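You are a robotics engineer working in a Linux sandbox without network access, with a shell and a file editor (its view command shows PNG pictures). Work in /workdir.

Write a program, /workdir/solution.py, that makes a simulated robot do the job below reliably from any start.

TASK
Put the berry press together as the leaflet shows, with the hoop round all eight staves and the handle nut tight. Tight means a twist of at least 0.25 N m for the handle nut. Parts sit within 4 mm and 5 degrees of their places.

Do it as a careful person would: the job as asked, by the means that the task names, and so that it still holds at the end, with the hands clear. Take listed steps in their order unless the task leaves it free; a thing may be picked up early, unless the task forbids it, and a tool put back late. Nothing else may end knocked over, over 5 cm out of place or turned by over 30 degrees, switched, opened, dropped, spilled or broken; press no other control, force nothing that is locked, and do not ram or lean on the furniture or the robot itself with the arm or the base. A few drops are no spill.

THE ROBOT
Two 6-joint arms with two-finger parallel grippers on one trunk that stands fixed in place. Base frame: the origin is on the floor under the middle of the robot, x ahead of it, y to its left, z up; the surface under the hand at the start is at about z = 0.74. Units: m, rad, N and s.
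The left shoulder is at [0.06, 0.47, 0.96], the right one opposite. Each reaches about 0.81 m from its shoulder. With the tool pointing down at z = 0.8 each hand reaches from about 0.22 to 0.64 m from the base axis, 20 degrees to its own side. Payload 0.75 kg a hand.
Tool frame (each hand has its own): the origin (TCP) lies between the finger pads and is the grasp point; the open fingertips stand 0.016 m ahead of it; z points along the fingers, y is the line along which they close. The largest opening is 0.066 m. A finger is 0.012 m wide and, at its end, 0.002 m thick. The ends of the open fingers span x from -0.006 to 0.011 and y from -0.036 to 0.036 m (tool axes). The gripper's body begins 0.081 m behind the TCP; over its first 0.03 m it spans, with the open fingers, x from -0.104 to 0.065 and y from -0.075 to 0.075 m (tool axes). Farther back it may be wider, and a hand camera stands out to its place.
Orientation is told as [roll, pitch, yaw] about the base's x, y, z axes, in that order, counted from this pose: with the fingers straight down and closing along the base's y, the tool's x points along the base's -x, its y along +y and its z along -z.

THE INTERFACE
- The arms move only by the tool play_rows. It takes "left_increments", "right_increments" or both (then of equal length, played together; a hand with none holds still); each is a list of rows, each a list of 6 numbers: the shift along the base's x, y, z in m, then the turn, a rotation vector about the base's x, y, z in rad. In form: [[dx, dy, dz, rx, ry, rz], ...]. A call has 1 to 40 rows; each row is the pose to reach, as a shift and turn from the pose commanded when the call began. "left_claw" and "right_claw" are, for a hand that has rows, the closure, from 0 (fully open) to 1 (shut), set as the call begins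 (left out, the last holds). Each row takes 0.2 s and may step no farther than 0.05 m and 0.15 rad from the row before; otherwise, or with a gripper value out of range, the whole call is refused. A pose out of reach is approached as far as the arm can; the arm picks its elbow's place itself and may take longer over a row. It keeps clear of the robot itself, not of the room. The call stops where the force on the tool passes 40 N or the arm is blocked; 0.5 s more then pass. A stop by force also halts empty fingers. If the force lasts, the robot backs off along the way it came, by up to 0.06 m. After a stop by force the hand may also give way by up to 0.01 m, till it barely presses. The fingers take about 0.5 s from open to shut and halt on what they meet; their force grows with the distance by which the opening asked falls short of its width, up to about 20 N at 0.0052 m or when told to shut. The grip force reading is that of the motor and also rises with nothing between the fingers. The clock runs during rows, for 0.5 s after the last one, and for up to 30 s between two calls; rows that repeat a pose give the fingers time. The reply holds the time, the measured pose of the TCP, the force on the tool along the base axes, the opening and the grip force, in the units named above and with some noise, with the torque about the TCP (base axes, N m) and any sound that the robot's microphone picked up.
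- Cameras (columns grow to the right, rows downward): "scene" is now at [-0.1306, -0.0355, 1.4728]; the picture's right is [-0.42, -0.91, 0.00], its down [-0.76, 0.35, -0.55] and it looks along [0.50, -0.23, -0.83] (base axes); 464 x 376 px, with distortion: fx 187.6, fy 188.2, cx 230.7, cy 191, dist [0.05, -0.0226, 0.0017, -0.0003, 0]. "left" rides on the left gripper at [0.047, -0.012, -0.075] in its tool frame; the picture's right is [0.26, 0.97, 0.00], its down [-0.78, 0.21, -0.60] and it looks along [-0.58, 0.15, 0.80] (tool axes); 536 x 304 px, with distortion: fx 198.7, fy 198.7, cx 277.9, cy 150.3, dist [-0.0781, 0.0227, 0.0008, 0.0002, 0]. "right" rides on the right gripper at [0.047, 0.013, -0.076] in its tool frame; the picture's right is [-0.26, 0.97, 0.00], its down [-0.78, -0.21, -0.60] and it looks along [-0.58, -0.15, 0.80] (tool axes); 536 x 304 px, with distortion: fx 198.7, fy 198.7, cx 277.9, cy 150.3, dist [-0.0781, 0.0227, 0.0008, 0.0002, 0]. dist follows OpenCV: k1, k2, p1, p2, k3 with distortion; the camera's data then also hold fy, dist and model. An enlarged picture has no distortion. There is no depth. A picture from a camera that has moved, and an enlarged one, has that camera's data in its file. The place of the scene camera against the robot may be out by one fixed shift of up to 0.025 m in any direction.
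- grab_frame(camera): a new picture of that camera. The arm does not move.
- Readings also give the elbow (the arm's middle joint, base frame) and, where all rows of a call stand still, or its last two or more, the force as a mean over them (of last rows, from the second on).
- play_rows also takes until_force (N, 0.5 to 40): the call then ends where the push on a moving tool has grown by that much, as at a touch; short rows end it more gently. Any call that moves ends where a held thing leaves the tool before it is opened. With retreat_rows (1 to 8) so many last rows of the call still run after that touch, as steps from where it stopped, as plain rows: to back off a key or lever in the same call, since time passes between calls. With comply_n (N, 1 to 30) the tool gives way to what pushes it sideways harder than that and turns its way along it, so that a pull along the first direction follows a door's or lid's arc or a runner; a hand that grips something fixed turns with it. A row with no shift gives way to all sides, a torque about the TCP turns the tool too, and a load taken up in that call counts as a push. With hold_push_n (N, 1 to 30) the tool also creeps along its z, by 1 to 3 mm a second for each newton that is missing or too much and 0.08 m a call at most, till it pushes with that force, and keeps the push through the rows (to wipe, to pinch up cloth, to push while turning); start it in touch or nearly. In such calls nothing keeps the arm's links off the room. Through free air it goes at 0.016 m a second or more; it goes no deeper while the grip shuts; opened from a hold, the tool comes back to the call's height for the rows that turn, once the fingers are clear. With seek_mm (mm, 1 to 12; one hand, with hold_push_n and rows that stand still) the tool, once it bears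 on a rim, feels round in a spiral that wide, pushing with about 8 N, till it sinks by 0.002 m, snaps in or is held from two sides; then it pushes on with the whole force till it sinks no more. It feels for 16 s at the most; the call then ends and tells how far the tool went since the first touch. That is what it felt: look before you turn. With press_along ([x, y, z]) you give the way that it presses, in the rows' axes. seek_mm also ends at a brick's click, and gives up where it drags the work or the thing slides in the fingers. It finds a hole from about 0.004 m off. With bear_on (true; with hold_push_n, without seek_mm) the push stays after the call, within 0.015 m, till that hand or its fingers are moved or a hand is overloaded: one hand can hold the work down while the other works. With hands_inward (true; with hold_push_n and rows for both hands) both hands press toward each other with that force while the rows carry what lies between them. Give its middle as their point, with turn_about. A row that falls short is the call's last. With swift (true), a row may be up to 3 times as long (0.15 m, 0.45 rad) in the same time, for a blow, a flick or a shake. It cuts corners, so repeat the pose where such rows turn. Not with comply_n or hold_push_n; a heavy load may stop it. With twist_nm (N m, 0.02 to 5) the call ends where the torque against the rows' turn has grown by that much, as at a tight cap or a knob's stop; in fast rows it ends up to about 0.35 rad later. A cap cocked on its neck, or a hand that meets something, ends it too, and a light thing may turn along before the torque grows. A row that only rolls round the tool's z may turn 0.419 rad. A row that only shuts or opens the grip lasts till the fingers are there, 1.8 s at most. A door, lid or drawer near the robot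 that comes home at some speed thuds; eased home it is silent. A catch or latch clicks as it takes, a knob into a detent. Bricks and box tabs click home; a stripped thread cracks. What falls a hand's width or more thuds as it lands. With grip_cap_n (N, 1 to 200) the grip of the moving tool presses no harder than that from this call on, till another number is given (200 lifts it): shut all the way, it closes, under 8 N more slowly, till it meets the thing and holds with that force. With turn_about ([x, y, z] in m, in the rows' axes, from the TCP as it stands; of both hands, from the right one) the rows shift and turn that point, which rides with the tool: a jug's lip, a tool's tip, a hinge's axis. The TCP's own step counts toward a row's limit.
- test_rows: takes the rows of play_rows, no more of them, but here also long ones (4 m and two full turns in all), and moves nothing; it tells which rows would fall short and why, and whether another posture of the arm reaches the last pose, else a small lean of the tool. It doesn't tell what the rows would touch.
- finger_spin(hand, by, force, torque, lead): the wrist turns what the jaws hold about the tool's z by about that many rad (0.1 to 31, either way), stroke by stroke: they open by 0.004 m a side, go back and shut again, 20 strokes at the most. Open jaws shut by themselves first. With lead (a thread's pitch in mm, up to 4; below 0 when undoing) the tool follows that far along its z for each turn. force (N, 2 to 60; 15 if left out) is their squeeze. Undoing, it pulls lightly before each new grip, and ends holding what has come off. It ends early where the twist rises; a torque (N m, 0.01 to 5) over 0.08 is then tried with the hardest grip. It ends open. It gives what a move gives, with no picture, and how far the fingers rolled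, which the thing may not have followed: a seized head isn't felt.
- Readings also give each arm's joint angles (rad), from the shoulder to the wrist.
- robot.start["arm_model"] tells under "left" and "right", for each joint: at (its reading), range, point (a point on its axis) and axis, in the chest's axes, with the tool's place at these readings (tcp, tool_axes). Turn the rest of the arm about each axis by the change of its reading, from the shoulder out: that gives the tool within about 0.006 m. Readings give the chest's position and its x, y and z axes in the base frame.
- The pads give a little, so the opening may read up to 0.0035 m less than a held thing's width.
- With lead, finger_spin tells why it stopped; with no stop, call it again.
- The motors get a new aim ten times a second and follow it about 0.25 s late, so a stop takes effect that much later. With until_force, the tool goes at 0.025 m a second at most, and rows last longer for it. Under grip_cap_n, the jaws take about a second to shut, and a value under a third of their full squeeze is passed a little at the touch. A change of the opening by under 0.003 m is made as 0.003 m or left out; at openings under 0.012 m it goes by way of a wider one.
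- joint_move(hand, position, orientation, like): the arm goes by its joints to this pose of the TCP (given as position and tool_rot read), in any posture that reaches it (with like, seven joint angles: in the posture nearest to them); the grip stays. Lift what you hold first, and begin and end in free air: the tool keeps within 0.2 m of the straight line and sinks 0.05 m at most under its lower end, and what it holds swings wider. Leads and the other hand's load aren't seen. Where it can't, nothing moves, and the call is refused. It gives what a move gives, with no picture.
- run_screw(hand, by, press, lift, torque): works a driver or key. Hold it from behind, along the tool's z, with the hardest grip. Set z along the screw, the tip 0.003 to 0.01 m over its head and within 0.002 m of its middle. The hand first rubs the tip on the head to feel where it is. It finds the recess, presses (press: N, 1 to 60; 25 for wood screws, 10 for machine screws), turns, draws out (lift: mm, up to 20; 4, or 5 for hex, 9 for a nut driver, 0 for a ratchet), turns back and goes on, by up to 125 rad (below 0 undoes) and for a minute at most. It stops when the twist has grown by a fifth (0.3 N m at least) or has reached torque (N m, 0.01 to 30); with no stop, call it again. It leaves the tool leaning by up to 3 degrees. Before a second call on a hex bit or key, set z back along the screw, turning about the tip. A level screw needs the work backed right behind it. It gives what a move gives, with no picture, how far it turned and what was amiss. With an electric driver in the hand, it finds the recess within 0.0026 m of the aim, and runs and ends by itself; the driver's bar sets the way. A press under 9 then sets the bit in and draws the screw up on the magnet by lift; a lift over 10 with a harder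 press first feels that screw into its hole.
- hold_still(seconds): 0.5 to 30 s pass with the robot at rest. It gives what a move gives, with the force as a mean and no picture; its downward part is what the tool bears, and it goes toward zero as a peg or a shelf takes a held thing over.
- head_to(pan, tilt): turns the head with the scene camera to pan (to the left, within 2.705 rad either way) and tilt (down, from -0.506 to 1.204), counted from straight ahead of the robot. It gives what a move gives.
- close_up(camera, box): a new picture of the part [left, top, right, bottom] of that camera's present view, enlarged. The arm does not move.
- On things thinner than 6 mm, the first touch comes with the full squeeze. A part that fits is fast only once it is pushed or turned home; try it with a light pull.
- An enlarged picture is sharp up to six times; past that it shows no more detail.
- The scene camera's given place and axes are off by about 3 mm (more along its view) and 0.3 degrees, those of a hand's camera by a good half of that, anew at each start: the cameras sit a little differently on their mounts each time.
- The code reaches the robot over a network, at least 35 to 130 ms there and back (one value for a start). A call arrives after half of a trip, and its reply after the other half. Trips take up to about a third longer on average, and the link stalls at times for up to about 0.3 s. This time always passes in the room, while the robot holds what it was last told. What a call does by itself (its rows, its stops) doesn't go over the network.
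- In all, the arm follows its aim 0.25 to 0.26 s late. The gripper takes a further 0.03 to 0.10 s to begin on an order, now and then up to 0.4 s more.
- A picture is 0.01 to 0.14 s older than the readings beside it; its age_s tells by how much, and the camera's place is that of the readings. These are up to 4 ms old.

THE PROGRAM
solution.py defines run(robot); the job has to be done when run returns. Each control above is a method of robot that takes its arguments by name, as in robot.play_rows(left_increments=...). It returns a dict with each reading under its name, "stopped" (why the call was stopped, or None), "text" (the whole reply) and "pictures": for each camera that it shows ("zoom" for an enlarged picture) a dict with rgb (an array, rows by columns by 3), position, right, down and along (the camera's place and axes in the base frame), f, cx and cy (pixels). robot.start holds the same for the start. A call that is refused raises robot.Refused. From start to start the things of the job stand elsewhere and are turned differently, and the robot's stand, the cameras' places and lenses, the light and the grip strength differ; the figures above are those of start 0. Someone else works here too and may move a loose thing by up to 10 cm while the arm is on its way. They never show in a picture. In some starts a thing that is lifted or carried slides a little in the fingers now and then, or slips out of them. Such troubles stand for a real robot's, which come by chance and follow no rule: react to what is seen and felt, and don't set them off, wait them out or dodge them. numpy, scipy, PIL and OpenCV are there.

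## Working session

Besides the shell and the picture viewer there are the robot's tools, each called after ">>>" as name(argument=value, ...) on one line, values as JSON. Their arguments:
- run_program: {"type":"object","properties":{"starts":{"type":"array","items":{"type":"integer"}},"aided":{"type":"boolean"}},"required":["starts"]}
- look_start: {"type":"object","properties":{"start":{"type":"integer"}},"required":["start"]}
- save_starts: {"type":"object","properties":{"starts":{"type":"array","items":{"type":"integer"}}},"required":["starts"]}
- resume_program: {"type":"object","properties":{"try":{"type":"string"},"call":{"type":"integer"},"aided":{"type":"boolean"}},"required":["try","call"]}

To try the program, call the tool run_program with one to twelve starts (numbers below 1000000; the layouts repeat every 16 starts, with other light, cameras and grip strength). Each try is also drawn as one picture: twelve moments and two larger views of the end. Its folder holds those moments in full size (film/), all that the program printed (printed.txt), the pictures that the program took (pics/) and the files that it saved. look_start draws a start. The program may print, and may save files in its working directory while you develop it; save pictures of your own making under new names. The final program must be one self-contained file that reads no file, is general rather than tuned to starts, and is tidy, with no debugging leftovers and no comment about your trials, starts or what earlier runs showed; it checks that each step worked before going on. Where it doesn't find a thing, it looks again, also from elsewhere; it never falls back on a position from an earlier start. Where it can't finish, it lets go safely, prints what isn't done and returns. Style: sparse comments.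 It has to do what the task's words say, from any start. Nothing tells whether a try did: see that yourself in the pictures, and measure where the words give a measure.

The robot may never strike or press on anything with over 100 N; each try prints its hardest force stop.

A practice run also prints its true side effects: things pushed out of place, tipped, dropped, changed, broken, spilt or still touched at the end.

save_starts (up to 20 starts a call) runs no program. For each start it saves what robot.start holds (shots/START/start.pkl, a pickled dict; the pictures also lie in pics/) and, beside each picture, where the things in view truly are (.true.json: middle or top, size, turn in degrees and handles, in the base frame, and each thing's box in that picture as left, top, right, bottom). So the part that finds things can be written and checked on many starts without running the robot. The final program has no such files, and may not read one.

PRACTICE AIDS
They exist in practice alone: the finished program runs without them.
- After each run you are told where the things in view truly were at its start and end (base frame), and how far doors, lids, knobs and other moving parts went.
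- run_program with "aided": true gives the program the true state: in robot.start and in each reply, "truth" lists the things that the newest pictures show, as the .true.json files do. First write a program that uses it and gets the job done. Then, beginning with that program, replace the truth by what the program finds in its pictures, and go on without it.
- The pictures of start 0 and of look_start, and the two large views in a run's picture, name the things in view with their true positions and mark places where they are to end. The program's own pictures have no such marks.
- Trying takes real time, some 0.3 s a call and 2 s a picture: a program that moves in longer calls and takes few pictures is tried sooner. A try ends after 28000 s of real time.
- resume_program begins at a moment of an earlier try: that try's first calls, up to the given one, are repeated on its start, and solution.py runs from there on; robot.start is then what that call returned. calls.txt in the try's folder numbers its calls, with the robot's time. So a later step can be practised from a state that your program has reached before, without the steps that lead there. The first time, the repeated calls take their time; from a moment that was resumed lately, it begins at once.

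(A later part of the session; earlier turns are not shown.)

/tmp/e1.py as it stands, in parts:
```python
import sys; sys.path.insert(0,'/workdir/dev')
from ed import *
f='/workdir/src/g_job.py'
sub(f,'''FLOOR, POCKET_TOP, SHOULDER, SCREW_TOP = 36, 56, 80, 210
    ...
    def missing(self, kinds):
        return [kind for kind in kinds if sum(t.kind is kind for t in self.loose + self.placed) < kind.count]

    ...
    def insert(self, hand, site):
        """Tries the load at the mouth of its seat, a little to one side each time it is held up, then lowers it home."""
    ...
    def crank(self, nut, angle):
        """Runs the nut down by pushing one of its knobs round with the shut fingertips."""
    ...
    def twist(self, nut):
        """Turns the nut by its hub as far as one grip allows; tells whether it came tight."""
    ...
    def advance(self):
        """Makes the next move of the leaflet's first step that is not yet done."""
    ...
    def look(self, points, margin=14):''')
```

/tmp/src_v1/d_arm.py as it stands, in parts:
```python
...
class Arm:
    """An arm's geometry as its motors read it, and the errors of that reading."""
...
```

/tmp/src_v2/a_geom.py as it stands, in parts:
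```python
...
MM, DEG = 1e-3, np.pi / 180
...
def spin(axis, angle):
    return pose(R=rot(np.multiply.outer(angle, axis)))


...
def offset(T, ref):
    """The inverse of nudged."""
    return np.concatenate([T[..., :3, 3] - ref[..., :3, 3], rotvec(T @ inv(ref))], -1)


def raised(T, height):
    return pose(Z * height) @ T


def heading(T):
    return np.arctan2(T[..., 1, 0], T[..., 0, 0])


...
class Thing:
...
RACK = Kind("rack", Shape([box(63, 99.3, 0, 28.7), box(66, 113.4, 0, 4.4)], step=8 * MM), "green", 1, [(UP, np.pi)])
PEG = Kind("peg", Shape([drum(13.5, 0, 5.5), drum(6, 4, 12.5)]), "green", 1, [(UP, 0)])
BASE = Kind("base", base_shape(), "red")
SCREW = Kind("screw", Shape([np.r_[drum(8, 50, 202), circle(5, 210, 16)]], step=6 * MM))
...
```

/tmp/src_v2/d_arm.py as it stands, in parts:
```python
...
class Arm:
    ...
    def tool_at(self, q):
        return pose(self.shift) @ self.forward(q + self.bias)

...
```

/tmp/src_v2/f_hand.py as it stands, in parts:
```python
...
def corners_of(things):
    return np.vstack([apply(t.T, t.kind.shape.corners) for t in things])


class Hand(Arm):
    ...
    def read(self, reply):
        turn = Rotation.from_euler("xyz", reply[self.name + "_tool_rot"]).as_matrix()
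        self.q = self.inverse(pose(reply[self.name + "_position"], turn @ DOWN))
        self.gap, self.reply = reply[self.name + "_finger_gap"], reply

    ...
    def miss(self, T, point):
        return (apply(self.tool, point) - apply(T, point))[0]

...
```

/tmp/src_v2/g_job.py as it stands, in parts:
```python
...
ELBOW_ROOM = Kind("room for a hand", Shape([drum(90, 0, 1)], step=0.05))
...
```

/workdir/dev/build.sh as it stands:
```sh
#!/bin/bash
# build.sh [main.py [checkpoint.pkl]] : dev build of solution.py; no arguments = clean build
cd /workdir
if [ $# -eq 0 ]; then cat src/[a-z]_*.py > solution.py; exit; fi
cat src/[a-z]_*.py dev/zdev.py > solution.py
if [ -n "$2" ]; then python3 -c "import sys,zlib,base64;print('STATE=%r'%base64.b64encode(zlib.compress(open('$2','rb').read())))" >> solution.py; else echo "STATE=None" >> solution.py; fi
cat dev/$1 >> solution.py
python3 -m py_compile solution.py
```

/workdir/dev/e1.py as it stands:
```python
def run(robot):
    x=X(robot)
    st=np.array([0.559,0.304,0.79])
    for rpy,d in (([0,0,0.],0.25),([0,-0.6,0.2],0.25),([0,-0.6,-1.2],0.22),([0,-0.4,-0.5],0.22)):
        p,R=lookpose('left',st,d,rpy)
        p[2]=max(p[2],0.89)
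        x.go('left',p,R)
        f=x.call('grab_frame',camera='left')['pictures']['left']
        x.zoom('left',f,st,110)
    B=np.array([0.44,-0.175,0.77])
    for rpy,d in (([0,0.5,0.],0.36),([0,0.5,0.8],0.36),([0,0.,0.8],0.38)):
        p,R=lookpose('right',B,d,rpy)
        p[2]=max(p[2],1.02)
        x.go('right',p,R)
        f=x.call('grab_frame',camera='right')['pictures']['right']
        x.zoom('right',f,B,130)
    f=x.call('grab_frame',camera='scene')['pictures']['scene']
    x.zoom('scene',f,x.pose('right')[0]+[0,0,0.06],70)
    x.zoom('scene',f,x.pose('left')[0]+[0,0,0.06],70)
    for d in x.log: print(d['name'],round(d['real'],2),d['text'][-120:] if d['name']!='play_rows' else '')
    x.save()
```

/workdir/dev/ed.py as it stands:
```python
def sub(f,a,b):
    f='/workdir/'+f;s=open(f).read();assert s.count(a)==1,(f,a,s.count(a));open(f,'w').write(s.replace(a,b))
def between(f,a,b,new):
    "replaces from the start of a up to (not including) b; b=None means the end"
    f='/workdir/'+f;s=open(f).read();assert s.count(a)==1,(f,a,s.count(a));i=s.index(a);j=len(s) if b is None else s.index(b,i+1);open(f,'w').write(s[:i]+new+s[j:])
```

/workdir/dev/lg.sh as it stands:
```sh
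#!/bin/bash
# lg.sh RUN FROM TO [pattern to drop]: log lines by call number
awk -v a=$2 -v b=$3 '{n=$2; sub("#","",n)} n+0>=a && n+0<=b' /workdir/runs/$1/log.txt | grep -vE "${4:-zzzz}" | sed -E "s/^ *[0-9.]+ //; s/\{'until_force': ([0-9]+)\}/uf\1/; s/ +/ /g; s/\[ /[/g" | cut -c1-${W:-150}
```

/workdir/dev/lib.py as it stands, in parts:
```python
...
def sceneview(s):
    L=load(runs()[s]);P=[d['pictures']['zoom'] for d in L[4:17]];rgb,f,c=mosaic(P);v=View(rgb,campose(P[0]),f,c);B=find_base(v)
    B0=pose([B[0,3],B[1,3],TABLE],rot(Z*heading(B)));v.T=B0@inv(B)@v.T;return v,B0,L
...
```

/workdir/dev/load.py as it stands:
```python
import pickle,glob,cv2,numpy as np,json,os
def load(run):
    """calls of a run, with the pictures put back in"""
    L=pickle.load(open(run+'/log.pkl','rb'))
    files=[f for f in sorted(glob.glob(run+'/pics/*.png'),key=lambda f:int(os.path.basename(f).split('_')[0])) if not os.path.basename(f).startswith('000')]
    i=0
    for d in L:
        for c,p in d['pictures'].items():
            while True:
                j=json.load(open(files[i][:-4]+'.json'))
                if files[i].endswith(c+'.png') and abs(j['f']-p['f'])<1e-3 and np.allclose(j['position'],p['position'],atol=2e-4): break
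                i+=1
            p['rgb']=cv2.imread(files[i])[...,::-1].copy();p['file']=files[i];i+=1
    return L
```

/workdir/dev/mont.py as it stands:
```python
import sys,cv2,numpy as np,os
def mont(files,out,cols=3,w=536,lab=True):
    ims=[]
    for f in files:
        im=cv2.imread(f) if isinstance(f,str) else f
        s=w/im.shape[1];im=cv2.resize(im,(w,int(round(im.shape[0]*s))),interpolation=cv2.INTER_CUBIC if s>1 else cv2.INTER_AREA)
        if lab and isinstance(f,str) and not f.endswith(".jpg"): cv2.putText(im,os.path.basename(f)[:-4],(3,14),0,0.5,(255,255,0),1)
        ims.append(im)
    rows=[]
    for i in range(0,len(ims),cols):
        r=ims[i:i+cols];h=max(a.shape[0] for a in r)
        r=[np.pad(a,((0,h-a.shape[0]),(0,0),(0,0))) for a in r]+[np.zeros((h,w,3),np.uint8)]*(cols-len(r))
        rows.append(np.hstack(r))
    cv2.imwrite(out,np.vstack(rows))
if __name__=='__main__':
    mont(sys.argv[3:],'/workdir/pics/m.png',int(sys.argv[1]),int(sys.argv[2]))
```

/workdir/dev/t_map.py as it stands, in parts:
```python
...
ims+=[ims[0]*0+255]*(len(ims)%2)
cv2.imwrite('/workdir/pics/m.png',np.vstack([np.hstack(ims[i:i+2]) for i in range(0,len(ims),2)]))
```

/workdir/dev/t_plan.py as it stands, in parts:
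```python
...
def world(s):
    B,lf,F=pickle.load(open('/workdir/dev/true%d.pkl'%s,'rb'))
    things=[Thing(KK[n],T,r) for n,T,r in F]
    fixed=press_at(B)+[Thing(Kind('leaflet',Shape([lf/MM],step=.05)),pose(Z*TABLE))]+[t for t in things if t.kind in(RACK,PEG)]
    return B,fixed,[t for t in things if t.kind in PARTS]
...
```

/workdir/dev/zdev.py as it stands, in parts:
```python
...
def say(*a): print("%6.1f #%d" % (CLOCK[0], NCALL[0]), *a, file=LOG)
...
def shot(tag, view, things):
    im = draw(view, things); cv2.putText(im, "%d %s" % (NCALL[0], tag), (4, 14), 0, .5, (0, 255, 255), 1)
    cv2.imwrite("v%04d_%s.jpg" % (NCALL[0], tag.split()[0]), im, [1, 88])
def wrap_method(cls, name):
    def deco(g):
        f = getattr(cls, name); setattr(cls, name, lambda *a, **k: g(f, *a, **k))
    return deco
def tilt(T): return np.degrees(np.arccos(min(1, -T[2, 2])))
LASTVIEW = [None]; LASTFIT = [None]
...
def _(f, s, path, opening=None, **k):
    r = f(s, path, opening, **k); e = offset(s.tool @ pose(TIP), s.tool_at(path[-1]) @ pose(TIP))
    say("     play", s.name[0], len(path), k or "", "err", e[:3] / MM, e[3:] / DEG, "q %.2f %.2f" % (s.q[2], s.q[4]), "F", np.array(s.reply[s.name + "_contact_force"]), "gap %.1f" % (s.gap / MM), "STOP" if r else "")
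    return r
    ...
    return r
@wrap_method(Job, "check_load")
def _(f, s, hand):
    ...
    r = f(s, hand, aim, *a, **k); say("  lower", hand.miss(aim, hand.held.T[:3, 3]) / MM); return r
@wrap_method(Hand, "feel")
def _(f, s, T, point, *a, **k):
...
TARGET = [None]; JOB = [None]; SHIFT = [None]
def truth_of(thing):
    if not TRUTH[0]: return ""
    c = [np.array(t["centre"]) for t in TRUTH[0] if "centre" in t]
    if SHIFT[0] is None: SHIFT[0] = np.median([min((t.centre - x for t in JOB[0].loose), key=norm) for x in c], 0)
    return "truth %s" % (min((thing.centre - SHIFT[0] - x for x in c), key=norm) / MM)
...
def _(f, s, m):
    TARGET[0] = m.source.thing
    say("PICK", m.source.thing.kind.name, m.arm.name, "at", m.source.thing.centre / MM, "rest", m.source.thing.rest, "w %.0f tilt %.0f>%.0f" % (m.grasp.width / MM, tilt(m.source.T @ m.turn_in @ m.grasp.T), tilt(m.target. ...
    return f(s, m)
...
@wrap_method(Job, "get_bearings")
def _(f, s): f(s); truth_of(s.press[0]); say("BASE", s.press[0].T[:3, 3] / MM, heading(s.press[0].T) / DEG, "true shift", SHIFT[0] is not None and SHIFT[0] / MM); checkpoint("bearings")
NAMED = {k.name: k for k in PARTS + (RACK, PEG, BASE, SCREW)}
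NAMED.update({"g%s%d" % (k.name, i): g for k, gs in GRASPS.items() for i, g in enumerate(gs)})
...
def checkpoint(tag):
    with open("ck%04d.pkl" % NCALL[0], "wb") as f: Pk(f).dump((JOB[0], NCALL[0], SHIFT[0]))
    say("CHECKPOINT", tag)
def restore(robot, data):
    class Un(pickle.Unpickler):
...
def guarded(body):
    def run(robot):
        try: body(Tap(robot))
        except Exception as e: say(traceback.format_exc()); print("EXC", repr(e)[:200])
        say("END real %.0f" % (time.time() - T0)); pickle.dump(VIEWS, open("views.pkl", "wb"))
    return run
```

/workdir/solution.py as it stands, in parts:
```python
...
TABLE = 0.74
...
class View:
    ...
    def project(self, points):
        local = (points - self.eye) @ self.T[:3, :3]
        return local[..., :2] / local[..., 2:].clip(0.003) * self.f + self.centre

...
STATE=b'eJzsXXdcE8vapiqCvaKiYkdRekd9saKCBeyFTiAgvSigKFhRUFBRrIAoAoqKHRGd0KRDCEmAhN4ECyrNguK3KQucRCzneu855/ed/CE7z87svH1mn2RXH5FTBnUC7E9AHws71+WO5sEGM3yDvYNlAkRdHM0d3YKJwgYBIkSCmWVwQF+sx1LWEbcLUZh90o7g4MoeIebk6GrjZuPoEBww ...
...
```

```bash
cd /workdir && sed -i "s#f='/workdir/src/#f='src/#" /tmp/e1.py && python3 /tmp/e1.py && cat > /tmp/e2.py <<'EOF'
import sys; sys.path.insert(0,'/workdir/dev')
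from ed import *
f='dev/zdev.py'
between(f,'''@wrap_method(Job, "check_load")''','''@wrap_method(Hand, "feel")''','''@wrap_method(Job, "see_load")
def _(f, s, hand, *views):
    T = hand.held.T; sup = f(s, hand, *views)
    x = offset(hand.held.T, T); shot("load %.2f" % sup, LASTVIEW[0], [hand.load])
    for v in views: shot("loadscene", v, [hand.load])
    say("  load sup %.2f seen %d" % (sup, LASTFIT[0].seen), x[:3] / MM, x[3:] / DEG, truth_of(hand.load)); return sup
@wrap_method(Job, "sight_press")
def _(f, s, view, others=()):
    M = f(s, view, others); fit = LASTFIT[0]; say("  press%s sup %.2f seen %d" % ("" if view is LASTVIEW[0] else "(scene)", fit.support, fit.seen), fit.x[:3] / MM, fit.x[3:] / DEG)
    shot("press %.2f" % fit.support, view, [Thing(t.kind, M @ t.T) for t in s.press + s.placed] + list(others)); LASTSCENE[0] = view; return M
@wrap_method(Hand, "lower")
def _(f, hand, aim, *a, **k):
    r = f(hand, aim, *a, **k); say("  lower", hand.miss(aim, hand.held.T[:3, 3]) / MM); return r
LASTSCENE = [None]
def true_of(name): return [(t["centre"], t.get("yaw"), t.get("tilt")) for t in TRUTH[0] or [] if name in t["name"]]
@wrap_method(Job, "find_nut")
def _(f, s):
    try: T, gap = f(s)
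    finally: say("NUT sup %.2f" % s.nut_support, true_of("nut"))
    say("  gap %.2f yaw %.0f" % (gap / MM, heading(T) / DEG)); shot("nut", LASTSCENE[0], s.placed[-1:]); return T, gap
@wrap_method(Job, "crank")
def _(f, s, nut, angle): say("CRANK %.0f" % (angle / DEG)); return f(s, nut, angle)
@wrap_method(Job, "twist")
def _(f, s, nut): say("TWIST"); r = f(s, nut); say("  tight", r); return r
@wrap_method(Trouble, "__init__")
def _(f, s, *a): f(s, *a); say("TROUBLE", *a)
@wrap_method(Job, "advance")
def _(f, s):
    n = len(s.placed); checkpoint("advance"); f(s)
    if len(s.placed) > n and TRUTH[0]: say("  placed", truth_of(s.placed[-1]))
@wrap_method(Job, "free_hands")
def _(f, s): say("FREE", [(h.held and h.held.kind.name, round(h.gap / MM, 1)) for h in s.hands]); f(s)
@wrap_method(Job, "search")
def _(f, s, kinds):
    if s.missing(kinds): say("SEARCH", [k.name for k in s.missing(kinds)])
    f(s, kinds)
''')
sub(f,'''    TARGET[0] = m.source.thing
''','''    TARGET[0] = m.source.thing
''')
sub(f,'''"w %.0f tilt %.0f>%.0f" % (m.grasp.width / MM, tilt(m.source.T @ m.turn_in @ m.grasp.T), tilt(m.target.T @ m.turn_out @ m.grasp.T)), "to", m.target.T[:3, 3] / MM,''','''"w %.0f tilt %.0f skew %d cost %.1f" % (m.grasp.width / MM, tilt(m.source.T @ m.turn @ m.grasp.T), m.source.skew, getattr(m, "cost", -1)), "to", m.target.T[:3, 3] / MM, m.target.rest,''')
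sub(f,'''"F", np.array(s.reply[s.name + "_contact_force"]), ''','''"F", np.array(s.reply[s.name + "_contact_force"]), "M %.2f" % s.reply[s.name + "_torque"][2] if "twist_nm" in k else "", ''')
sub(f,'''; checkpoint("bearings")''','')
sub(f,'''(RACK, PEG, BASE, SCREW)}''','''(RACK, PEG, BASE, SCREW, ELBOW_ROOM)}''')
sub(f,'''    say("CHECKPOINT", tag)
''','')
sub(f,'''        say("END real''','''        for h in JOB[0].hands if JOB[0] else []: say("last", h.name, h.q / DEG)
        say("END real''')
EOF
python3 /tmp/e2.py
cat > dev/m1.py <<'EOF'
_run, _Job = run, Job
@guarded
def run(robot):
    global Job
    if STATE:
        job = restore(robot, STATE); r = robot.hold_still(seconds=.5)
        for h in job.hands: h.read(r)
        Job = lambda robot: job
    try: _run(robot)
    finally: Job = _Job
    job = JOB[0]; v = job.head.look(corners_of(job.press), job.limbs); shot("end", v, [])
EOF
dev/build.sh m1.py && export OMP_NUM_THREADS=1 OPENBLAS_NUM_THREADS=1 && python3 - <<'EOF'
import sys; sys.path.insert(0,'/workdir/dev')
from t_plan import *
# offline check of the nut's planning
class Stop(Exception): pass
for s in range(16):
    B,fixed,loose=world(s);job=Job.__new__(Job);job.hands=[Arm('left'),Arm('right')];job.press,job.fixed,job.placed,job.loose=fixed[:2],fixed[2:],[],[]
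    out=[]
    def travel(hand,q,opening=None):
        T=hand.tool_at(q); fr=sys._getframe(1).f_locals
        out.append('%s %s t%.0f %s'%(fr.get('cost') is not None and 'C%.1f'%fr['cost'] or 'T',hand.name[0],np.degrees(np.arccos(min(1,-T[2,2]))),'' if 'cost' in fr else 6*len(fr['tools'])));raise Stop
    job.travel=travel;t0=time.time()
    try: job.crank(raised(B,.206),12)
    except Stop: pass
    except Trouble as e: out.append(str(e))
    for yaw in (0,45,90,135):
        try: job.twist(raised(B,.195)@spin(Z,yaw*DEG))
        except Stop: pass
        except Trouble as e: out.append(str(e))
    print(s,B[:2,3],out,'%.1f'%(time.time()-t0))
EOF
```

```text
0 [ 0.49 -0.3 ] ['C0.4 r t12 ', 'T r t0 336', 'T r t0 198', 'T r t0 246', 'T r t0 288'] 1.2
1 [ 0.44 -0.15] ['C0.5 r t12 ', 'T r t0 318', 'T r t0 180', 'T r t0 228', 'T r t0 270'] 1.0
2 [ 0.44 -0.15] ['C0.5 r t12 ', 'T r t0 318', 'T r t0 180', 'T r t0 228', 'T r t0 270'] 1.0
3 [ 0.44 -0.35] ['C0.0 r t0 ', 'T r t0 336', 'T r t12 204', 'T r t0 246', 'T r t0 294'] 1.2
4 [ 0.49 -0.  ] ['C2.5 r t44 ', 'T l t44 114', 'T r t44 60', 'T r t44 108', 'T l t44 66'] 0.7
5 [ 0.44 -0.25] ['C0.0 r t0 ', 'T r t0 324', 'T r t0 192', 'T r t0 234', 'T r t0 282'] 1.1
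6 [ 0.44 -0.15] ['C0.4 r t12 ', 'T r t0 318', 'T r t0 180', 'T r t0 228', 'T r t0 270'] 1.0
7 [ 0.44 -0.2 ] ['C0.4 r t12 ', 'T r t0 318', 'T r t0 186', 'T r t0 228', 'T r t0 276'] 1.0
8 [ 0.44 -0.15] ['C0.5 r t12 ', 'T r t0 318', 'T r t0 180', 'T r t0 228', 'T r t0 270'] 1.0
9 [ 0.49 -0.2 ] ['C0.7 r t12 ', 'T r t0 324', 'T r t0 186', 'T r t0 234', 'T r t0 276'] 0.9
10 [ 0.44 -0.2 ] ['C0.4 r t12 ', 'T r t0 318', 'T r t0 186', 'T r t0 228', 'T r t0 276'] 1.0
11 [ 0.49 -0.05] ['C2.0 r t34 ', 'T l t54 48', 'T r t34 72', 'T r t34 114', 'T r t44 132'] 0.7
12 [ 0.49 -0.15] ['C1.0 r t24 ', 'T r t44 54', 'T r t24 102', 'T r t24 150', 'T r t24 162'] 0.8
13 [ 0.49 -0.3 ] ['C0.4 r t12 ', 'T r t0 336', 'T r t0 198', 'T r t0 246', 'T r t0 288'] 1.0
14 [ 0.44 -0.15] ['C0.5 r t12 ', 'T r t0 318', 'T r t0 180', 'T r t0 228', 'T r t0 270'] 0.9
15 [ 0.49 -0.3 ] ['C0.4 r t12 ', 'T r t0 336', 'T r t0 198', 'T r t0 246', 'T r t0 288'] 1.0
```

>>> run_program(starts=[5,0,4,8,3,11], aided=true)

```text
start 5: the program ran to its end; ended at 1898 s after 1695 calls; force stops 1, the hardest at 40 N; side effects: berry plate is still touched; picture: runs/021_start5/film.png
truly, at the start (base frame, m): screw sleeve middle [0.363, 0.148, 0.775], turned 88.0 degrees; oak pressing disc middle [0.332, -0.416, 0.754], turned 88.0 degrees; spacer block middle [0.29, -0.038, 0.749], turned 175.0 degrees; spacer block middle [0.321, 0.24, 0.749], turned -127.0 degrees; thrust head middle [0.448, -0.663, 0.748], turned 172.0 degrees; brass ring middle [0.374, -0.59, 0.744], turned -76.0 degrees; basket stave middle [0.341, 0.052, 0.79], turned -178.0 degrees; basket stave middle [0.449, 0.231, 0.79], turned 46.0 degrees; basket stave middle [0.605, 0.205, 0.79], turned -102.0 degrees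; basket stave middle [0.424, -0.107, 0.79], turned 162.0 degrees; basket stave middle [0.37, -0.035, 0.79], turned -113.0 degrees; basket stave middle [0.565, 0.01, 0.79], turned -129.0 degrees; basket stave middle [0.564, -0.165, 0.79], turned -72.0 degrees; basket stave middle [0.555, -0.211, 0.79], turned 93.0 degrees; iron hoop middle [0.535, -0.415, 0.748], turned 80.0 degrees; handle nut middle [0.287, -0.165, 0.752], turned 66.0 degrees
truly, at the end (base frame, m): screw sleeve middle [0.445, -0.25, 0.811], turned 155.0 degrees; oak pressing disc middle [0.445, -0.254, 0.983], turned -106.0 degrees; spacer block middle [0.29, -0.038, 0.749], turned 175.0 degrees; spacer block middle [0.321, 0.24, 0.749], turned -127.0 degrees; thrust head middle [0.448, -0.663, 0.748], turned 172.0 degrees; brass ring middle [0.374, -0.59, 0.744], turned -76.0 degrees; basket stave middle [0.483, -0.289, 0.826], turned 135.0 degrees; basket stave middle [0.407, -0.288, 0.827], turned -135.0 degrees; basket stave middle [0.406, -0.213, 0.828], turned -45.0 degrees; basket stave middle [0.499, -0.25, 0.828], turned -180.0 degrees; basket stave middle [0.445, -0.196, 0.827], turned -90.0 degrees; basket stave middle [0.391, -0.251, 0.827], turned -180.0 degrees; basket stave middle [0.484, -0.212, 0.827], turned -135.0 degrees; basket stave middle [0.445, -0.304, 0.828], turned 90.0 degrees; iron hoop middle [0.445, -0.25, 0.811], turned -90.0 degrees; handle nut middle [0.287, -0.165, 0.752], turned 66.0 degrees
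The hands could not be taken clear: the pressing disc cannot be set down as it is held.
Not done: 1 x pressing disc not fitted; 1 x spacer not fitted; 1 x spacer not fitted; 1 x thrust head not fitted; 1 x brass ring not fitted; 1 x handle nut not fitted; the handle nut is not tight. Last setback: the pressing disc cannot be set down as it is held.

start 0: the program ran to its end; ended at 661 s after 484 calls; force stops 0; side effects: berry stave is still touched; picture: runs/021_start0/film.png
truly, at the start (base frame, m): screw sleeve middle [0.392, 0.131, 0.775], turned 34.0 degrees; oak pressing disc middle [0.537, -0.711, 0.754], turned -31.0 degrees; spacer block middle [0.551, -0.181, 0.749], turned 78.0 degrees; spacer block middle [0.509, 0.193, 0.749], turned 159.0 degrees; thrust head middle [0.379, -0.777, 0.748], turned 82.0 degrees; brass ring middle [0.326, -0.641, 0.744], turned -78.0 degrees; basket stave middle [0.384, -0.082, 0.79], turned 66.0 degrees; basket stave middle [0.398, 0.206, 0.79], turned -57.0 degrees; basket stave middle [0.367, -0.216, 0.79], turned 101.0 degrees; basket stave middle [0.46, 0.167, 0.746], turned 84.0 degrees; basket stave middle [0.316, -0.258, 0.79], turned 93.0 degrees; basket stave middle [0.58, 0.19, 0.746], turned -92.0 degrees; basket stave middle [0.434, -0.156, 0.79], turned -141.0 degrees; basket stave middle [0.31, 0.073, 0.79], turned -122.0 degrees; iron hoop middle [0.453, -0.484, 0.748], turned -24.0 degrees; handle nut middle [0.678, -0.306, 0.752], turned 5.0 degrees
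truly, at the end (base frame, m): screw sleeve middle [0.494, -0.3, 0.811], turned 56.0 degrees; oak pressing disc middle [0.537, -0.711, 0.754], turned -31.0 degrees; spacer block middle [0.273, 0.024, 0.749], turned 44.0 degrees; spacer block middle [0.509, 0.193, 0.749], turned 159.0 degrees; thrust head middle [0.379, -0.777, 0.748], turned 82.0 degrees; brass ring middle [0.326, -0.641, 0.744], turned -78.0 degrees; basket stave middle [0.495, -0.242, 0.826], turned -90.0 degrees; basket stave middle [0.495, -0.358, 0.826], turned -90.0 degrees; basket stave middle [0.536, -0.341, 0.826], turned -45.0 degrees; basket stave middle [0.462, 0.166, 0.778], turned 71.0 degrees; basket stave middle [0.536, -0.258, 0.826], turned -135.0 degrees; basket stave middle [0.454, -0.341, 0.826], turned -135.0 degrees; basket stave middle [0.553, -0.3, 0.826], turned 1.0 degrees; basket stave middle [0.437, -0.3, 0.826], turned 180.0 degrees; iron hoop middle [0.453, -0.484, 0.748], turned -24.0 degrees; handle nut middle [0.272, -0.097, 0.752], turned 120.0 degrees
The hands could not be taken clear: the stave cannot be set down as it is held.
Not done: 1 x stave not fitted; 1 x hoop not fitted; 1 x pressing disc not fitted; 1 x spacer not fitted; 1 x spacer not fitted; 1 x thrust head not fitted; 1 x brass ring not fitted; 1 x handle nut not fitted; the handle nut is not tight. Last setback: the stave cannot be set down as it is held.

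start 4: the program ran to its end; ended at 1319 s after 1109 calls; force stops 0; side effects: berry stave on the floor; berry stave on the floor; berry stave on the floor; berry stave on the floor; picture: runs/021_start4/film.png
truly, at the start (base frame, m): screw sleeve middle [0.308, -0.033, 0.775], turned -161.0 degrees; oak pressing disc middle [0.613, -0.11, 0.754], turned -125.0 degrees; spacer block middle [0.419, 0.303, 0.749], turned 57.0 degrees; spacer block middle [0.424, 0.178, 0.749], turned 53.0 degrees; thrust head middle [0.329, -0.327, 0.748], turned -45.0 degrees; brass ring middle [0.483, -0.398, 0.744], turned -78.0 degrees; basket stave middle [0.73, 0.265, 0.79], turned 5.0 degrees; basket stave middle [0.76, 0.168, 0.79], turned -85.0 degrees; basket stave middle [0.357, 0.153, 0.79], turned 153.0 degrees; basket stave middle [0.663, 0.228, 0.79], turned -146.0 degrees; basket stave middle [0.406, 0.426, 0.79], turned 102.0 degrees; basket stave middle [0.67, 0.043, 0.79], turned 125.0 degrees; basket stave middle [0.347, 0.279, 0.79], turned -88.0 degrees; basket stave middle [0.597, 0.485, 0.746], turned -140.0 degrees; iron hoop middle [0.608, -0.339, 0.748], turned 89.0 degrees; handle nut middle [0.485, -0.171, 0.752], turned 125.0 degrees
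truly, at the end (base frame, m): screw sleeve middle [0.495, -0.001, 0.811], turned 176.0 degrees; oak pressing disc middle [0.613, -0.11, 0.754], turned -125.0 degrees; spacer block middle [0.419, 0.303, 0.749], turned 57.0 degrees; spacer block middle [0.424, 0.178, 0.749], turned 53.0 degrees; thrust head middle [0.329, -0.327, 0.748], turned -45.0 degrees; brass ring middle [0.483, -0.398, 0.744], turned -78.0 degrees; basket stave middle [0.284, -0.052, 0.018], turned -77.0 degrees; basket stave middle [0.536, -0.042, 0.826], turned 135.0 degrees; basket stave middle [0.495, 0.058, 0.826], turned 90.0 degrees; basket stave middle [0.553, 0.0, 0.826], turned -180.0 degrees; basket stave middle [0.374, -0.045, 0.006], turned -112.0 degrees; basket stave middle [0.4, 0.054, 0.006], turned 168.0 degrees; basket stave middle [0.536, 0.041, 0.826], turned 45.0 degrees; basket stave middle [0.617, -0.025, 0.006], turned -126.0 degrees; iron hoop middle [0.608, -0.339, 0.748], turned 89.0 degrees; handle nut middle [0.485, -0.171, 0.752], turned 125.0 degrees
Not done: 4 x stave not fitted; 1 x hoop not fitted; 1 x pressing disc not fitted; 1 x spacer not fitted; 1 x spacer not fitted; 1 x thrust head not fitted; 1 x brass ring not fitted; 1 x handle nut not fitted; the handle nut is not tight. Last setback: no stave is to be seen.

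start 8: the program ran to its end; ended at 5527 s after 4617 calls; force stops 0; side effects: none; picture: runs/021_start8/film.png
truly, at the start (base frame, m): screw sleeve middle [0.43, -0.005, 0.775], turned 3.0 degrees; oak pressing disc middle [0.341, -0.371, 0.754], turned -172.0 degrees; spacer block middle [0.286, 0.217, 0.749], turned 175.0 degrees; spacer block middle [0.622, 0.051, 0.749], turned -55.0 degrees; thrust head middle [0.509, -0.62, 0.748], turned -142.0 degrees; brass ring middle [0.303, -0.541, 0.744], turned -55.0 degrees; basket stave middle [0.285, 0.11, 0.79], turned 160.0 degrees; basket stave middle [0.631, -0.047, 0.79], turned 167.0 degrees; basket stave middle [0.46, 0.35, 0.79], turned -19.0 degrees; basket stave middle [0.371, 0.073, 0.79], turned -168.0 degrees; basket stave middle [0.369, 0.141, 0.79], turned -96.0 degrees; basket stave middle [0.698, 0.049, 0.79], turned 92.0 degrees; basket stave middle [0.37, 0.249, 0.79], turned -136.0 degrees; basket stave middle [0.414, 0.338, 0.79], turned 89.0 degrees; iron hoop middle [0.521, -0.384, 0.748], turned -122.0 degrees; handle nut middle [0.283, -0.045, 0.752], turned 97.0 degrees
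truly, at the end (base frame, m): screw sleeve middle [0.445, -0.15, 0.811], turned -4.0 degrees; oak pressing disc middle [0.445, -0.149, 0.86], turned 61.0 degrees; spacer block middle [0.445, -0.15, 0.882], turned 176.0 degrees; spacer block middle [0.446, -0.15, 0.9], turned -11.0 degrees; thrust head middle [0.446, -0.15, 0.917], turned -91.0 degrees; brass ring middle [0.446, -0.15, 0.929], turned 159.0 degrees; basket stave middle [0.486, -0.11, 0.826], turned -135.0 degrees; basket stave middle [0.503, -0.151, 0.826], turned -180.0 degrees; basket stave middle [0.404, -0.191, 0.826], turned -135.0 degrees; basket stave middle [0.445, -0.094, 0.826], turned 90.0 degrees; basket stave middle [0.387, -0.15, 0.826], turned -180.0 degrees; basket stave middle [0.405, -0.11, 0.826], turned -45.0 degrees; basket stave middle [0.445, -0.208, 0.826], turned 90.0 degrees; basket stave middle [0.486, -0.191, 0.826], turned -45.0 degrees; iron hoop middle [0.445, -0.154, 0.864], turned -90.0 degrees; handle nut middle [0.445, -0.15, 0.945], turned -122.0 degrees
Not done: the handle nut is not tight. Last setback: the fingers met something on their way.

start 3: the program ran to its end; ended at 6810 s after 5166 calls; force stops 4, the hardest at 49 N; side effects: none; picture: runs/021_start3/film.png
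truly, at the start (base frame, m): screw sleeve middle [0.424, -0.201, 0.775], turned 167.0 degrees; oak pressing disc middle [0.322, -0.537, 0.754], turned 133.0 degrees; spacer block middle [0.382, -0.046, 0.749], turned -96.0 degrees; spacer block middle [0.334, 0.095, 0.749], turned 5.0 degrees; thrust head middle [0.278, -0.855, 0.748], turned -178.0 degrees; brass ring middle [0.329, -0.707, 0.744], turned -98.0 degrees; basket stave middle [0.607, 0.035, 0.79], turned -37.0 degrees; basket stave middle [0.274, -0.201, 0.79], turned -27.0 degrees; basket stave middle [0.319, -0.415, 0.79], turned 138.0 degrees; basket stave middle [0.667, -0.124, 0.79], turned 76.0 degrees; basket stave middle [0.543, -0.191, 0.79], turned 135.0 degrees; basket stave middle [0.546, 0.113, 0.79], turned -14.0 degrees; basket stave middle [0.562, -0.299, 0.79], turned 50.0 degrees; basket stave middle [0.479, -0.227, 0.79], turned -53.0 degrees; iron hoop middle [0.501, -0.565, 0.748], turned 89.0 degrees; handle nut middle [0.271, -0.307, 0.752], turned -108.0 degrees
truly, at the end (base frame, m): screw sleeve middle [0.445, -0.349, 0.811], turned 180.0 degrees; oak pressing disc middle [0.446, -0.349, 0.86], turned 78.0 degrees; spacer block middle [0.446, -0.35, 0.882], turned -97.0 degrees; spacer block middle [0.445, -0.35, 0.9], turned 33.0 degrees; thrust head middle [0.445, -0.35, 0.917], turned -175.0 degrees; brass ring middle [0.444, -0.35, 0.929], turned -148.0 degrees; basket stave middle [0.445, -0.408, 0.826], turned 90.0 degrees; basket stave middle [0.503, -0.35, 0.826], turned -180.0 degrees; basket stave middle [0.387, -0.35, 0.826], turned 180.0 degrees; basket stave middle [0.403, -0.391, 0.826], turned -135.0 degrees; basket stave middle [0.486, -0.309, 0.826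], turned 45.0 degrees; basket stave middle [0.404, -0.31, 0.826], turned 135.0 degrees; basket stave middle [0.486, -0.391, 0.826], turned 135.0 degrees; basket stave middle [0.445, -0.292, 0.826], turned 90.0 degrees; iron hoop middle [0.446, -0.351, 0.864], turned 89.0 degrees; handle nut middle [0.445, -0.35, 0.945], turned -77.0 degrees
Not done: the handle nut is not tight. Last setback: the fingers met something on their way.

start 11: the program ran to its end; ended at 1609 s after 1399 calls; force stops 0; side effects: berry stave on the floor; picture: runs/021_start11/film.png
truly, at the start (base frame, m): screw sleeve middle [0.328, 0.208, 0.775], turned -26.0 degrees; oak pressing disc middle [0.381, -0.208, 0.754], turned -106.0 degrees; spacer block middle [0.36, 0.061, 0.749], turned 66.0 degrees; spacer block middle [0.684, 0.307, 0.749], turned -169.0 degrees; thrust head middle [0.357, -0.343, 0.748], turned 57.0 degrees; brass ring middle [0.52, -0.507, 0.744], turned -97.0 degrees; basket stave middle [0.397, 0.196, 0.79], turned 27.0 degrees; basket stave middle [0.425, 0.261, 0.79], turned 155.0 degrees; basket stave middle [0.521, 0.458, 0.746], turned -163.0 degrees; basket stave middle [0.318, -0.074, 0.79], turned -173.0 degrees; basket stave middle [0.497, 0.09, 0.79], turned -106.0 degrees; basket stave middle [0.454, 0.423, 0.746], turned -126.0 degrees; basket stave middle [0.339, -0.004, 0.79], turned -114.0 degrees; basket stave middle [0.429, 0.415, 0.79], turned -162.0 degrees; iron hoop middle [0.569, -0.355, 0.748], turned -163.0 degrees; handle nut middle [0.602, -0.133, 0.752], turned 29.0 degrees
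truly, at the end (base frame, m): screw sleeve middle [0.495, -0.05, 0.811], turned -122.0 degrees; oak pressing disc middle [0.381, -0.208, 0.754], turned -106.0 degrees; spacer block middle [0.36, 0.061, 0.749], turned 66.0 degrees; spacer block middle [0.684, 0.307, 0.749], turned -169.0 degrees; thrust head middle [0.357, -0.343, 0.748], turned 57.0 degrees; brass ring middle [0.52, -0.507, 0.744], turned -97.0 degrees; basket stave middle [0.437, -0.05, 0.826], turned 1.0 degrees; basket stave middle [0.536, -0.009, 0.826], turned -134.0 degrees; basket stave middle [0.454, -0.009, 0.826], turned -45.0 degrees; basket stave middle [0.553, -0.05, 0.826], turned 180.0 degrees; basket stave middle [0.495, 0.008, 0.826], turned -90.0 degrees; basket stave middle [0.276, -0.06, 0.006], turned 126.0 degrees; basket stave middle [0.536, -0.091, 0.826], turned -45.0 degrees; basket stave middle [0.454, -0.092, 0.826], turned 45.0 degrees; iron hoop middle [0.569, -0.355, 0.748], turned -163.0 degrees; handle nut middle [0.602, -0.133, 0.752], turned 29.0 degrees
Not done: 1 x stave not fitted; 1 x hoop not fitted; 1 x pressing disc not fitted; 1 x spacer not fitted; 1 x spacer not fitted; 1 x thrust head not fitted; 1 x brass ring not fitted; 1 x handle nut not fitted; the handle nut is not tight. Last setback: no stave is to be seen.
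```

```bash
cd /workdir
for s in 4 11; do echo == $s; W=170 dev/lg.sh 021_start$s 0 9999 "play|refit|load sup|press|feel|lower|cal |found|placed" | head -50; done
```

```text
== 4
#65 BASE [496.4 -14.9 740. ] -0.4162739645305688 true shift [2.2 -14.7 0. ]
#65 PICK sleeve right at [309.1 -47.2 775. ] rest 0 w 34 tilt 44 skew 0 cost 1.5 to [496.4 -14.9 776. ] None real 153
#93 PICK stave left at [666. 213.7 790. ] rest 0 w 6 tilt 68 skew 0 cost 3.0 to [554.4 -15.4 776. ] None real 215
#155 PICK stave left at [359.4 139. 790. ] rest 0 w 6 tilt 34 skew 0 cost 0.7 to [496.8 43.1 776. ] None real 327
#201 PICK stave left at [351.5 267.4 790. ] rest 0 w 6 tilt 34 skew 0 cost 3.7 to [537.7 25.8 776. ] None real 404
#238 PICK stave left at [409.4 411.6 790. ] rest 0 w 6 tilt 0 skew 0 cost 4.9 to [260. 0. 740.] 0 real 474
#258 PICK stave right at [258.4 1.9 790. ] rest 0 w 6 tilt 34 skew 0 cost 0.9 to [537.1 -56.2 776. ] None real 518
#264 TROUBLE the stave is not where it was
#264 FREE [(None, 13.7), (None, 22.2)]
#281 PICK stave left at [734.4 250.3 790. ] rest 0 w 33 tilt 44 skew 0 cost 8.9 to [260. 0. 740.] 0 real 556
#307 PICK stave right at [261.9 -0.5 790. ] rest 0 w 6 tilt 24 skew 0 cost 2.5 to [537.1 -56.2 776. ] None real 618
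#312 TROUBLE the stave is not where it was
#312 FREE [(None, 41.1), (None, 22.2)]
#329 PICK stave left at [598.8 469.6 746. ] rest 1 w 37 tilt 14 skew 0 cost 11.1 to [260. 0. 740.] 0 real 656
#355 PICK stave right at [260.3 -1. 790. ] rest 0 w 6 tilt 44 skew 0 cost 3.0 to [537.1 -56.2 776. ] None real 712
#361 TROUBLE the stave is not where it was
#361 FREE [(None, 44.8), (None, 22.2)]
#378 PICK stave left at [671.9 27.8 790. ] rest 0 w 33 tilt 64 skew 0 cost 12.3 to [260. 0. 740.] 0 real 752
#388 TROUBLE the fingers met something on their way
#388 FREE [(None, 48.8), (None, 28.1)]
#405 PICK stave left at [671.7 27.7 790. ] rest 0 w 33 tilt 74 skew 0 cost 12.3 to [260. 0. 740.] 0 real 793
#417 TROUBLE the fingers met something on their way
#417 FREE [(None, 48.8), (None, 28.1)]
#434 PICK stave left at [671.9 27.8 790. ] rest 0 w 33 tilt 64 skew 0 cost 12.3 to [260. 0. 740.] 0 real 833
#460 PICK stave right at [260.2 -2.6 790. ] rest 0 w 6 tilt 34 skew 0 cost 3.9 to [537.1 -56.2 776. ] None real 892
#465 TROUBLE the stave is not where it was
#465 FREE [(None, 40.7), (None, 22.2)]
#482 PICK stave left at [762.9 153.1 790. ] rest 0 w 6 tilt 68 skew -13 cost 20.3 to [260. 0. 740.] 0 real 929
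#512 PICK stave right at [259. -0.2 790. ] rest 0 w 6 tilt 24 skew 0 cost 5.5 to [537.1 -56.2 776. ] None real 995
#536 SEARCH ['stave']
#558 TROUBLE no stave is to be seen
#558 FREE [(None, 65.9), (None, 65.9)]
#575 SEARCH ['stave']
#596 TROUBLE no stave is to be seen
#596 FREE [(None, 65.9), (None, 65.9)]
#613 SEARCH ['stave']
#634 TROUBLE no stave is to be seen
#634 FREE [(None, 65.9), (None, 65.9)]
#651 SEARCH ['stave']
#672 TROUBLE no stave is to be seen
#672 FREE [(None, 65.9), (None, 65.9)]
#689 SEARCH ['stave']
#710 TROUBLE no stave is to be seen
#710 FREE [(None, 65.9), (None, 65.9)]
#727 SEARCH ['stave']
#748 TROUBLE no stave is to be seen
#748 FREE [(None, 65.9), (None, 65.9)]
#765 SEARCH ['stave']
#786 TROUBLE no stave is to be seen
#786 FREE [(None, 65.9), (None, 65.9)]
== 11
#71 SEARCH ['stave']
#76 BASE [502.6 -33.7 740. ] -0.19027518367007787 true shift [8.2 16.7 0. ]
#76 PICK sleeve left at [335.4 224.4 775. ] rest 0 w 34 tilt 44 skew 0 cost 2.3 to [502.6 -33.7 776. ] None real 181
#106 PICK stave right at [326.3 -57.5 790. ] rest 0 w 6 tilt 49 skew 0 cost 1.6 to [560.6 -33.9 776. ] None real 257
#137 PICK stave left at [438.4 432.6 790. ] rest 0 w 6 tilt 34 skew 0 cost 1.4 to [543.7 7.2 776. ] None real 334
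#263 TROUBLE the stave does not go in
#263 FREE [('stave', 4.8), (None, 13.9)]
#289 PICK stave left at [434.1 278.2 790. ] rest 0 w 6 tilt 44 skew 0 cost 1.9 to [543.7 7.2 776. ] None real 609
#316 PICK stave right at [347.6 13. 790. ] rest 0 w 6 tilt 34 skew 0 cost 0.8 to [543.5 -74.9 776. ] None real 671
#352 PICK stave left at [505.8 106.9 790. ] rest 0 w 6 tilt 34 skew 0 cost 1.1 to [502.8 24.3 776. ] None real 742
#400 PICK stave left at [328.1 438.5 758.5] rest 2 w 6 tilt 46 skew 0 cost 1.3 to [461.4 -74.6 776. ] None real 830
#433 PICK stave left at [403.9 210.6 790. ] rest 0 w 6 tilt 34 skew 0 cost 2.1 to [444.6 -33.5 776. ] None real 900
#550 PICK stave left at [528.3 474.6 746. ] rest 1 w 33 tilt 16 skew 0 cost 7.8 to [461.7 7.4 776. ] None real 1097
#582 PICK stave left at [462.8 442.1 746. ] rest 1 w 33 tilt 46 skew 0 cost 7.5 to [260. 0. 740.] 0 real 1177
#604 PICK stave right at [259.7 -1.8 790. ] rest 0 w 6 tilt 24 skew 0 cost 1.6 to [502.4 -91.7 776. ] None real 1236
#609 TROUBLE the stave is not where it was
#609 FREE [(None, 40.8), (None, 21.8)]
#630 SEARCH ['stave']
#651 TROUBLE no stave is to be seen
#651 FREE [(None, 66.0), (None, 66.0)]
#672 SEARCH ['stave']
#678 PICK stave right at [250.4 70.4 790. ] rest 0 w 6 tilt 12 skew 0 cost 3.1 to [502.4 -91.7 776. ] None real 1372
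#683 TROUBLE the stave is not where it was
#683 FREE [(None, 66.0), (None, 22.1)]
#704 SEARCH ['stave']
#725 TROUBLE no stave is to be seen
#725 FREE [(None, 66.0), (None, 66.0)]
#746 SEARCH ['stave']
#767 TROUBLE no stave is to be seen
#767 FREE [(None, 66.0), (None, 66.0)]
#788 SEARCH ['stave']
#809 TROUBLE no stave is to be seen
#809 FREE [(None, 66.0), (None, 66.0)]
#830 SEARCH ['stave']
#851 TROUBLE no stave is to be seen
#851 FREE [(None, 66.0), (None, 66.0)]
#872 SEARCH ['stave']
#893 TROUBLE no stave is to be seen
#893 FREE [(None, 66.0), (None, 66.0)]
#914 SEARCH ['stave']
#935 TROUBLE no stave is to be seen
#935 FREE [(None, 66.0), (None, 66.0)]
#956 SEARCH ['stave']
#962 PICK stave right at [252.5 74.2 790. ] rest 0 w 6 tilt 24 skew 0 cost 3.1 to [502.4 -91.7 776. ] None real 1877
#967 TROUBLE the stave is not where it was
#967 FREE [(None, 66.0), (None, 21.8)]
#988 SEARCH ['stave']
#1009 TROUBLE no stave is to be seen
#1009 FREE [(None, 66.0), (None, 66.0)]
#1030 SEARCH ['stave']
```

View /workdir/runs/021_start4/film.png

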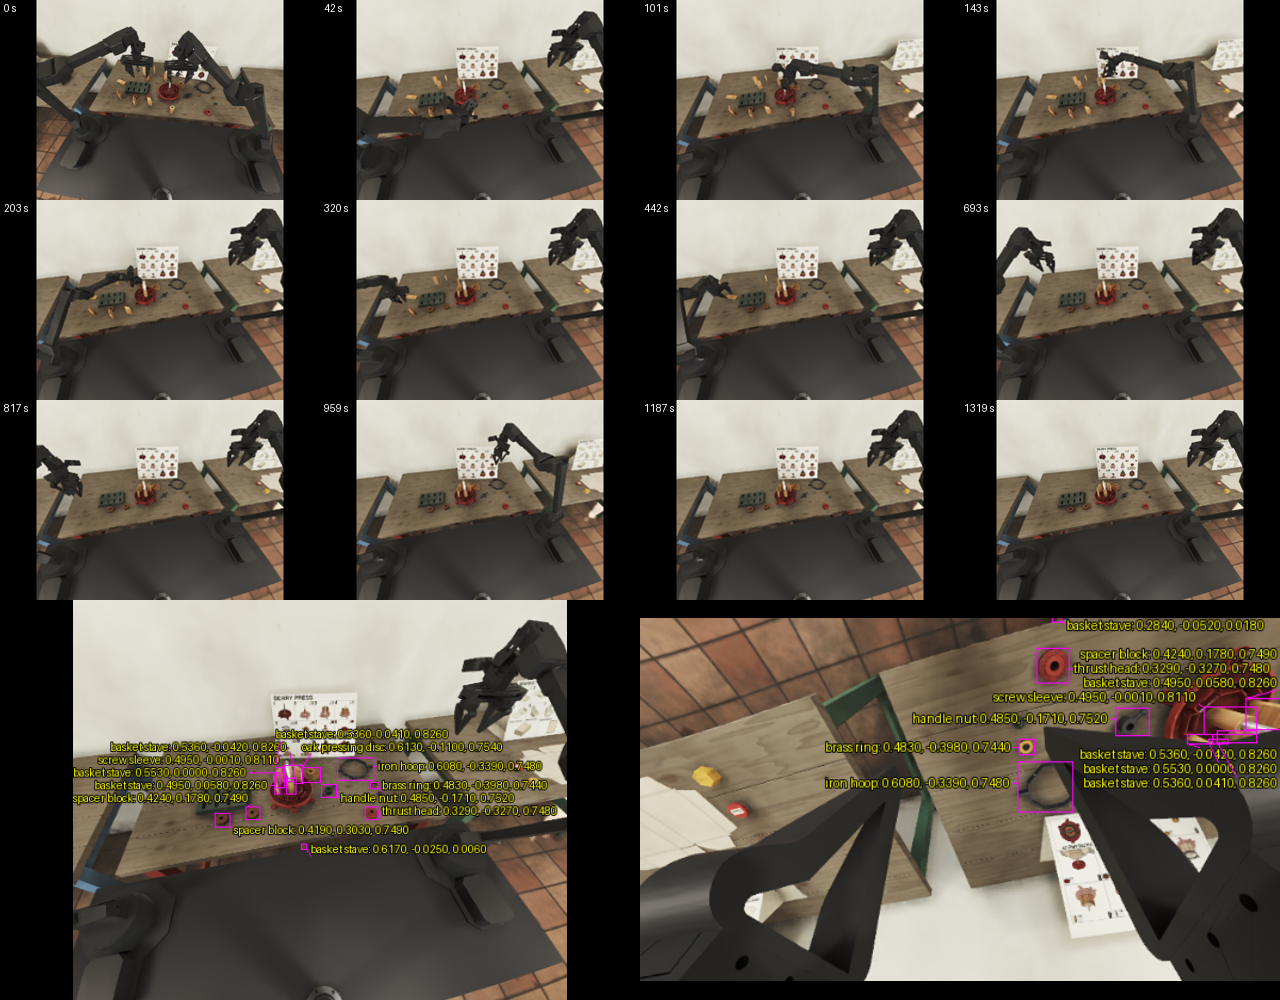

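```bash
cd /workdir && export OMP_NUM_THREADS=1 OPENBLAS_NUM_THREADS=1; for s in 5 0 4 8 3 11; do tail -1 runs/021_start$s/log.txt; stat -c %y runs/021_start$s/log.txt runs/021_start$s/solution.py; done; python3 - <<'EOF'
import sys; sys.path.insert(0,'/workdir/dev')
from lib import *
ims=[]
for s in (0,4,5,11,3,12,9,8):
    v,B,L=sceneview(s)
    g=np.stack(np.meshgrid(np.arange(.7,-1.1,-.003),np.arange(.95,.1,-.003)),-1);P=np.dstack([g[...,1],g[...,0],np.full(g.shape[:2],TABLE)])
    im=np.clip(cv2.remap(v.rgb,v.project(P).astype(np.float32),None,cv2.INTER_CUBIC)*130/np.exp(v.tint[0]),0,255).astype(np.uint8)[...,::-1].copy()
    for x in (.2,.25,.3): 
        r=int((.95-x)/.003); im[r,::6]=(0,255,255)
    cv2.putText(im,'%d B %.3f %.3f'%(s,B[0,3],B[1,3]),(5,15),0,.5,(0,255,255),1);ims.append(im)
cv2.imwrite('pics/m.png',np.vstack([np.hstack(ims[i:i+2]) for i in range(0,8,2)]))
EOF
```

```text
1897.6 #1695 END real 3620
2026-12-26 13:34:37.500769626 +0000
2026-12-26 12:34:16.205499752 +0000
 660.5 #484 END real 1043
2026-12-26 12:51:39.336693787 +0000
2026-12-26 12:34:15.412354220 +0000
1318.8 #1109 END real 2070
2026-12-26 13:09:19.456503309 +0000
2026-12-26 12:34:47.918118322 +0000
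5526.7 #4617 END real 12255
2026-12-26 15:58:32.649911181 +0000
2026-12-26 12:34:16.804530417 +0000
6809.9 #5166 END real 16176
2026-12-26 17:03:51.966900512 +0000
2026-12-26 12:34:15.135938786 +0000
1608.9 #1399 END real 2640
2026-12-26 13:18:51.334274362 +0000
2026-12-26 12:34:49.509073967 +0000
```

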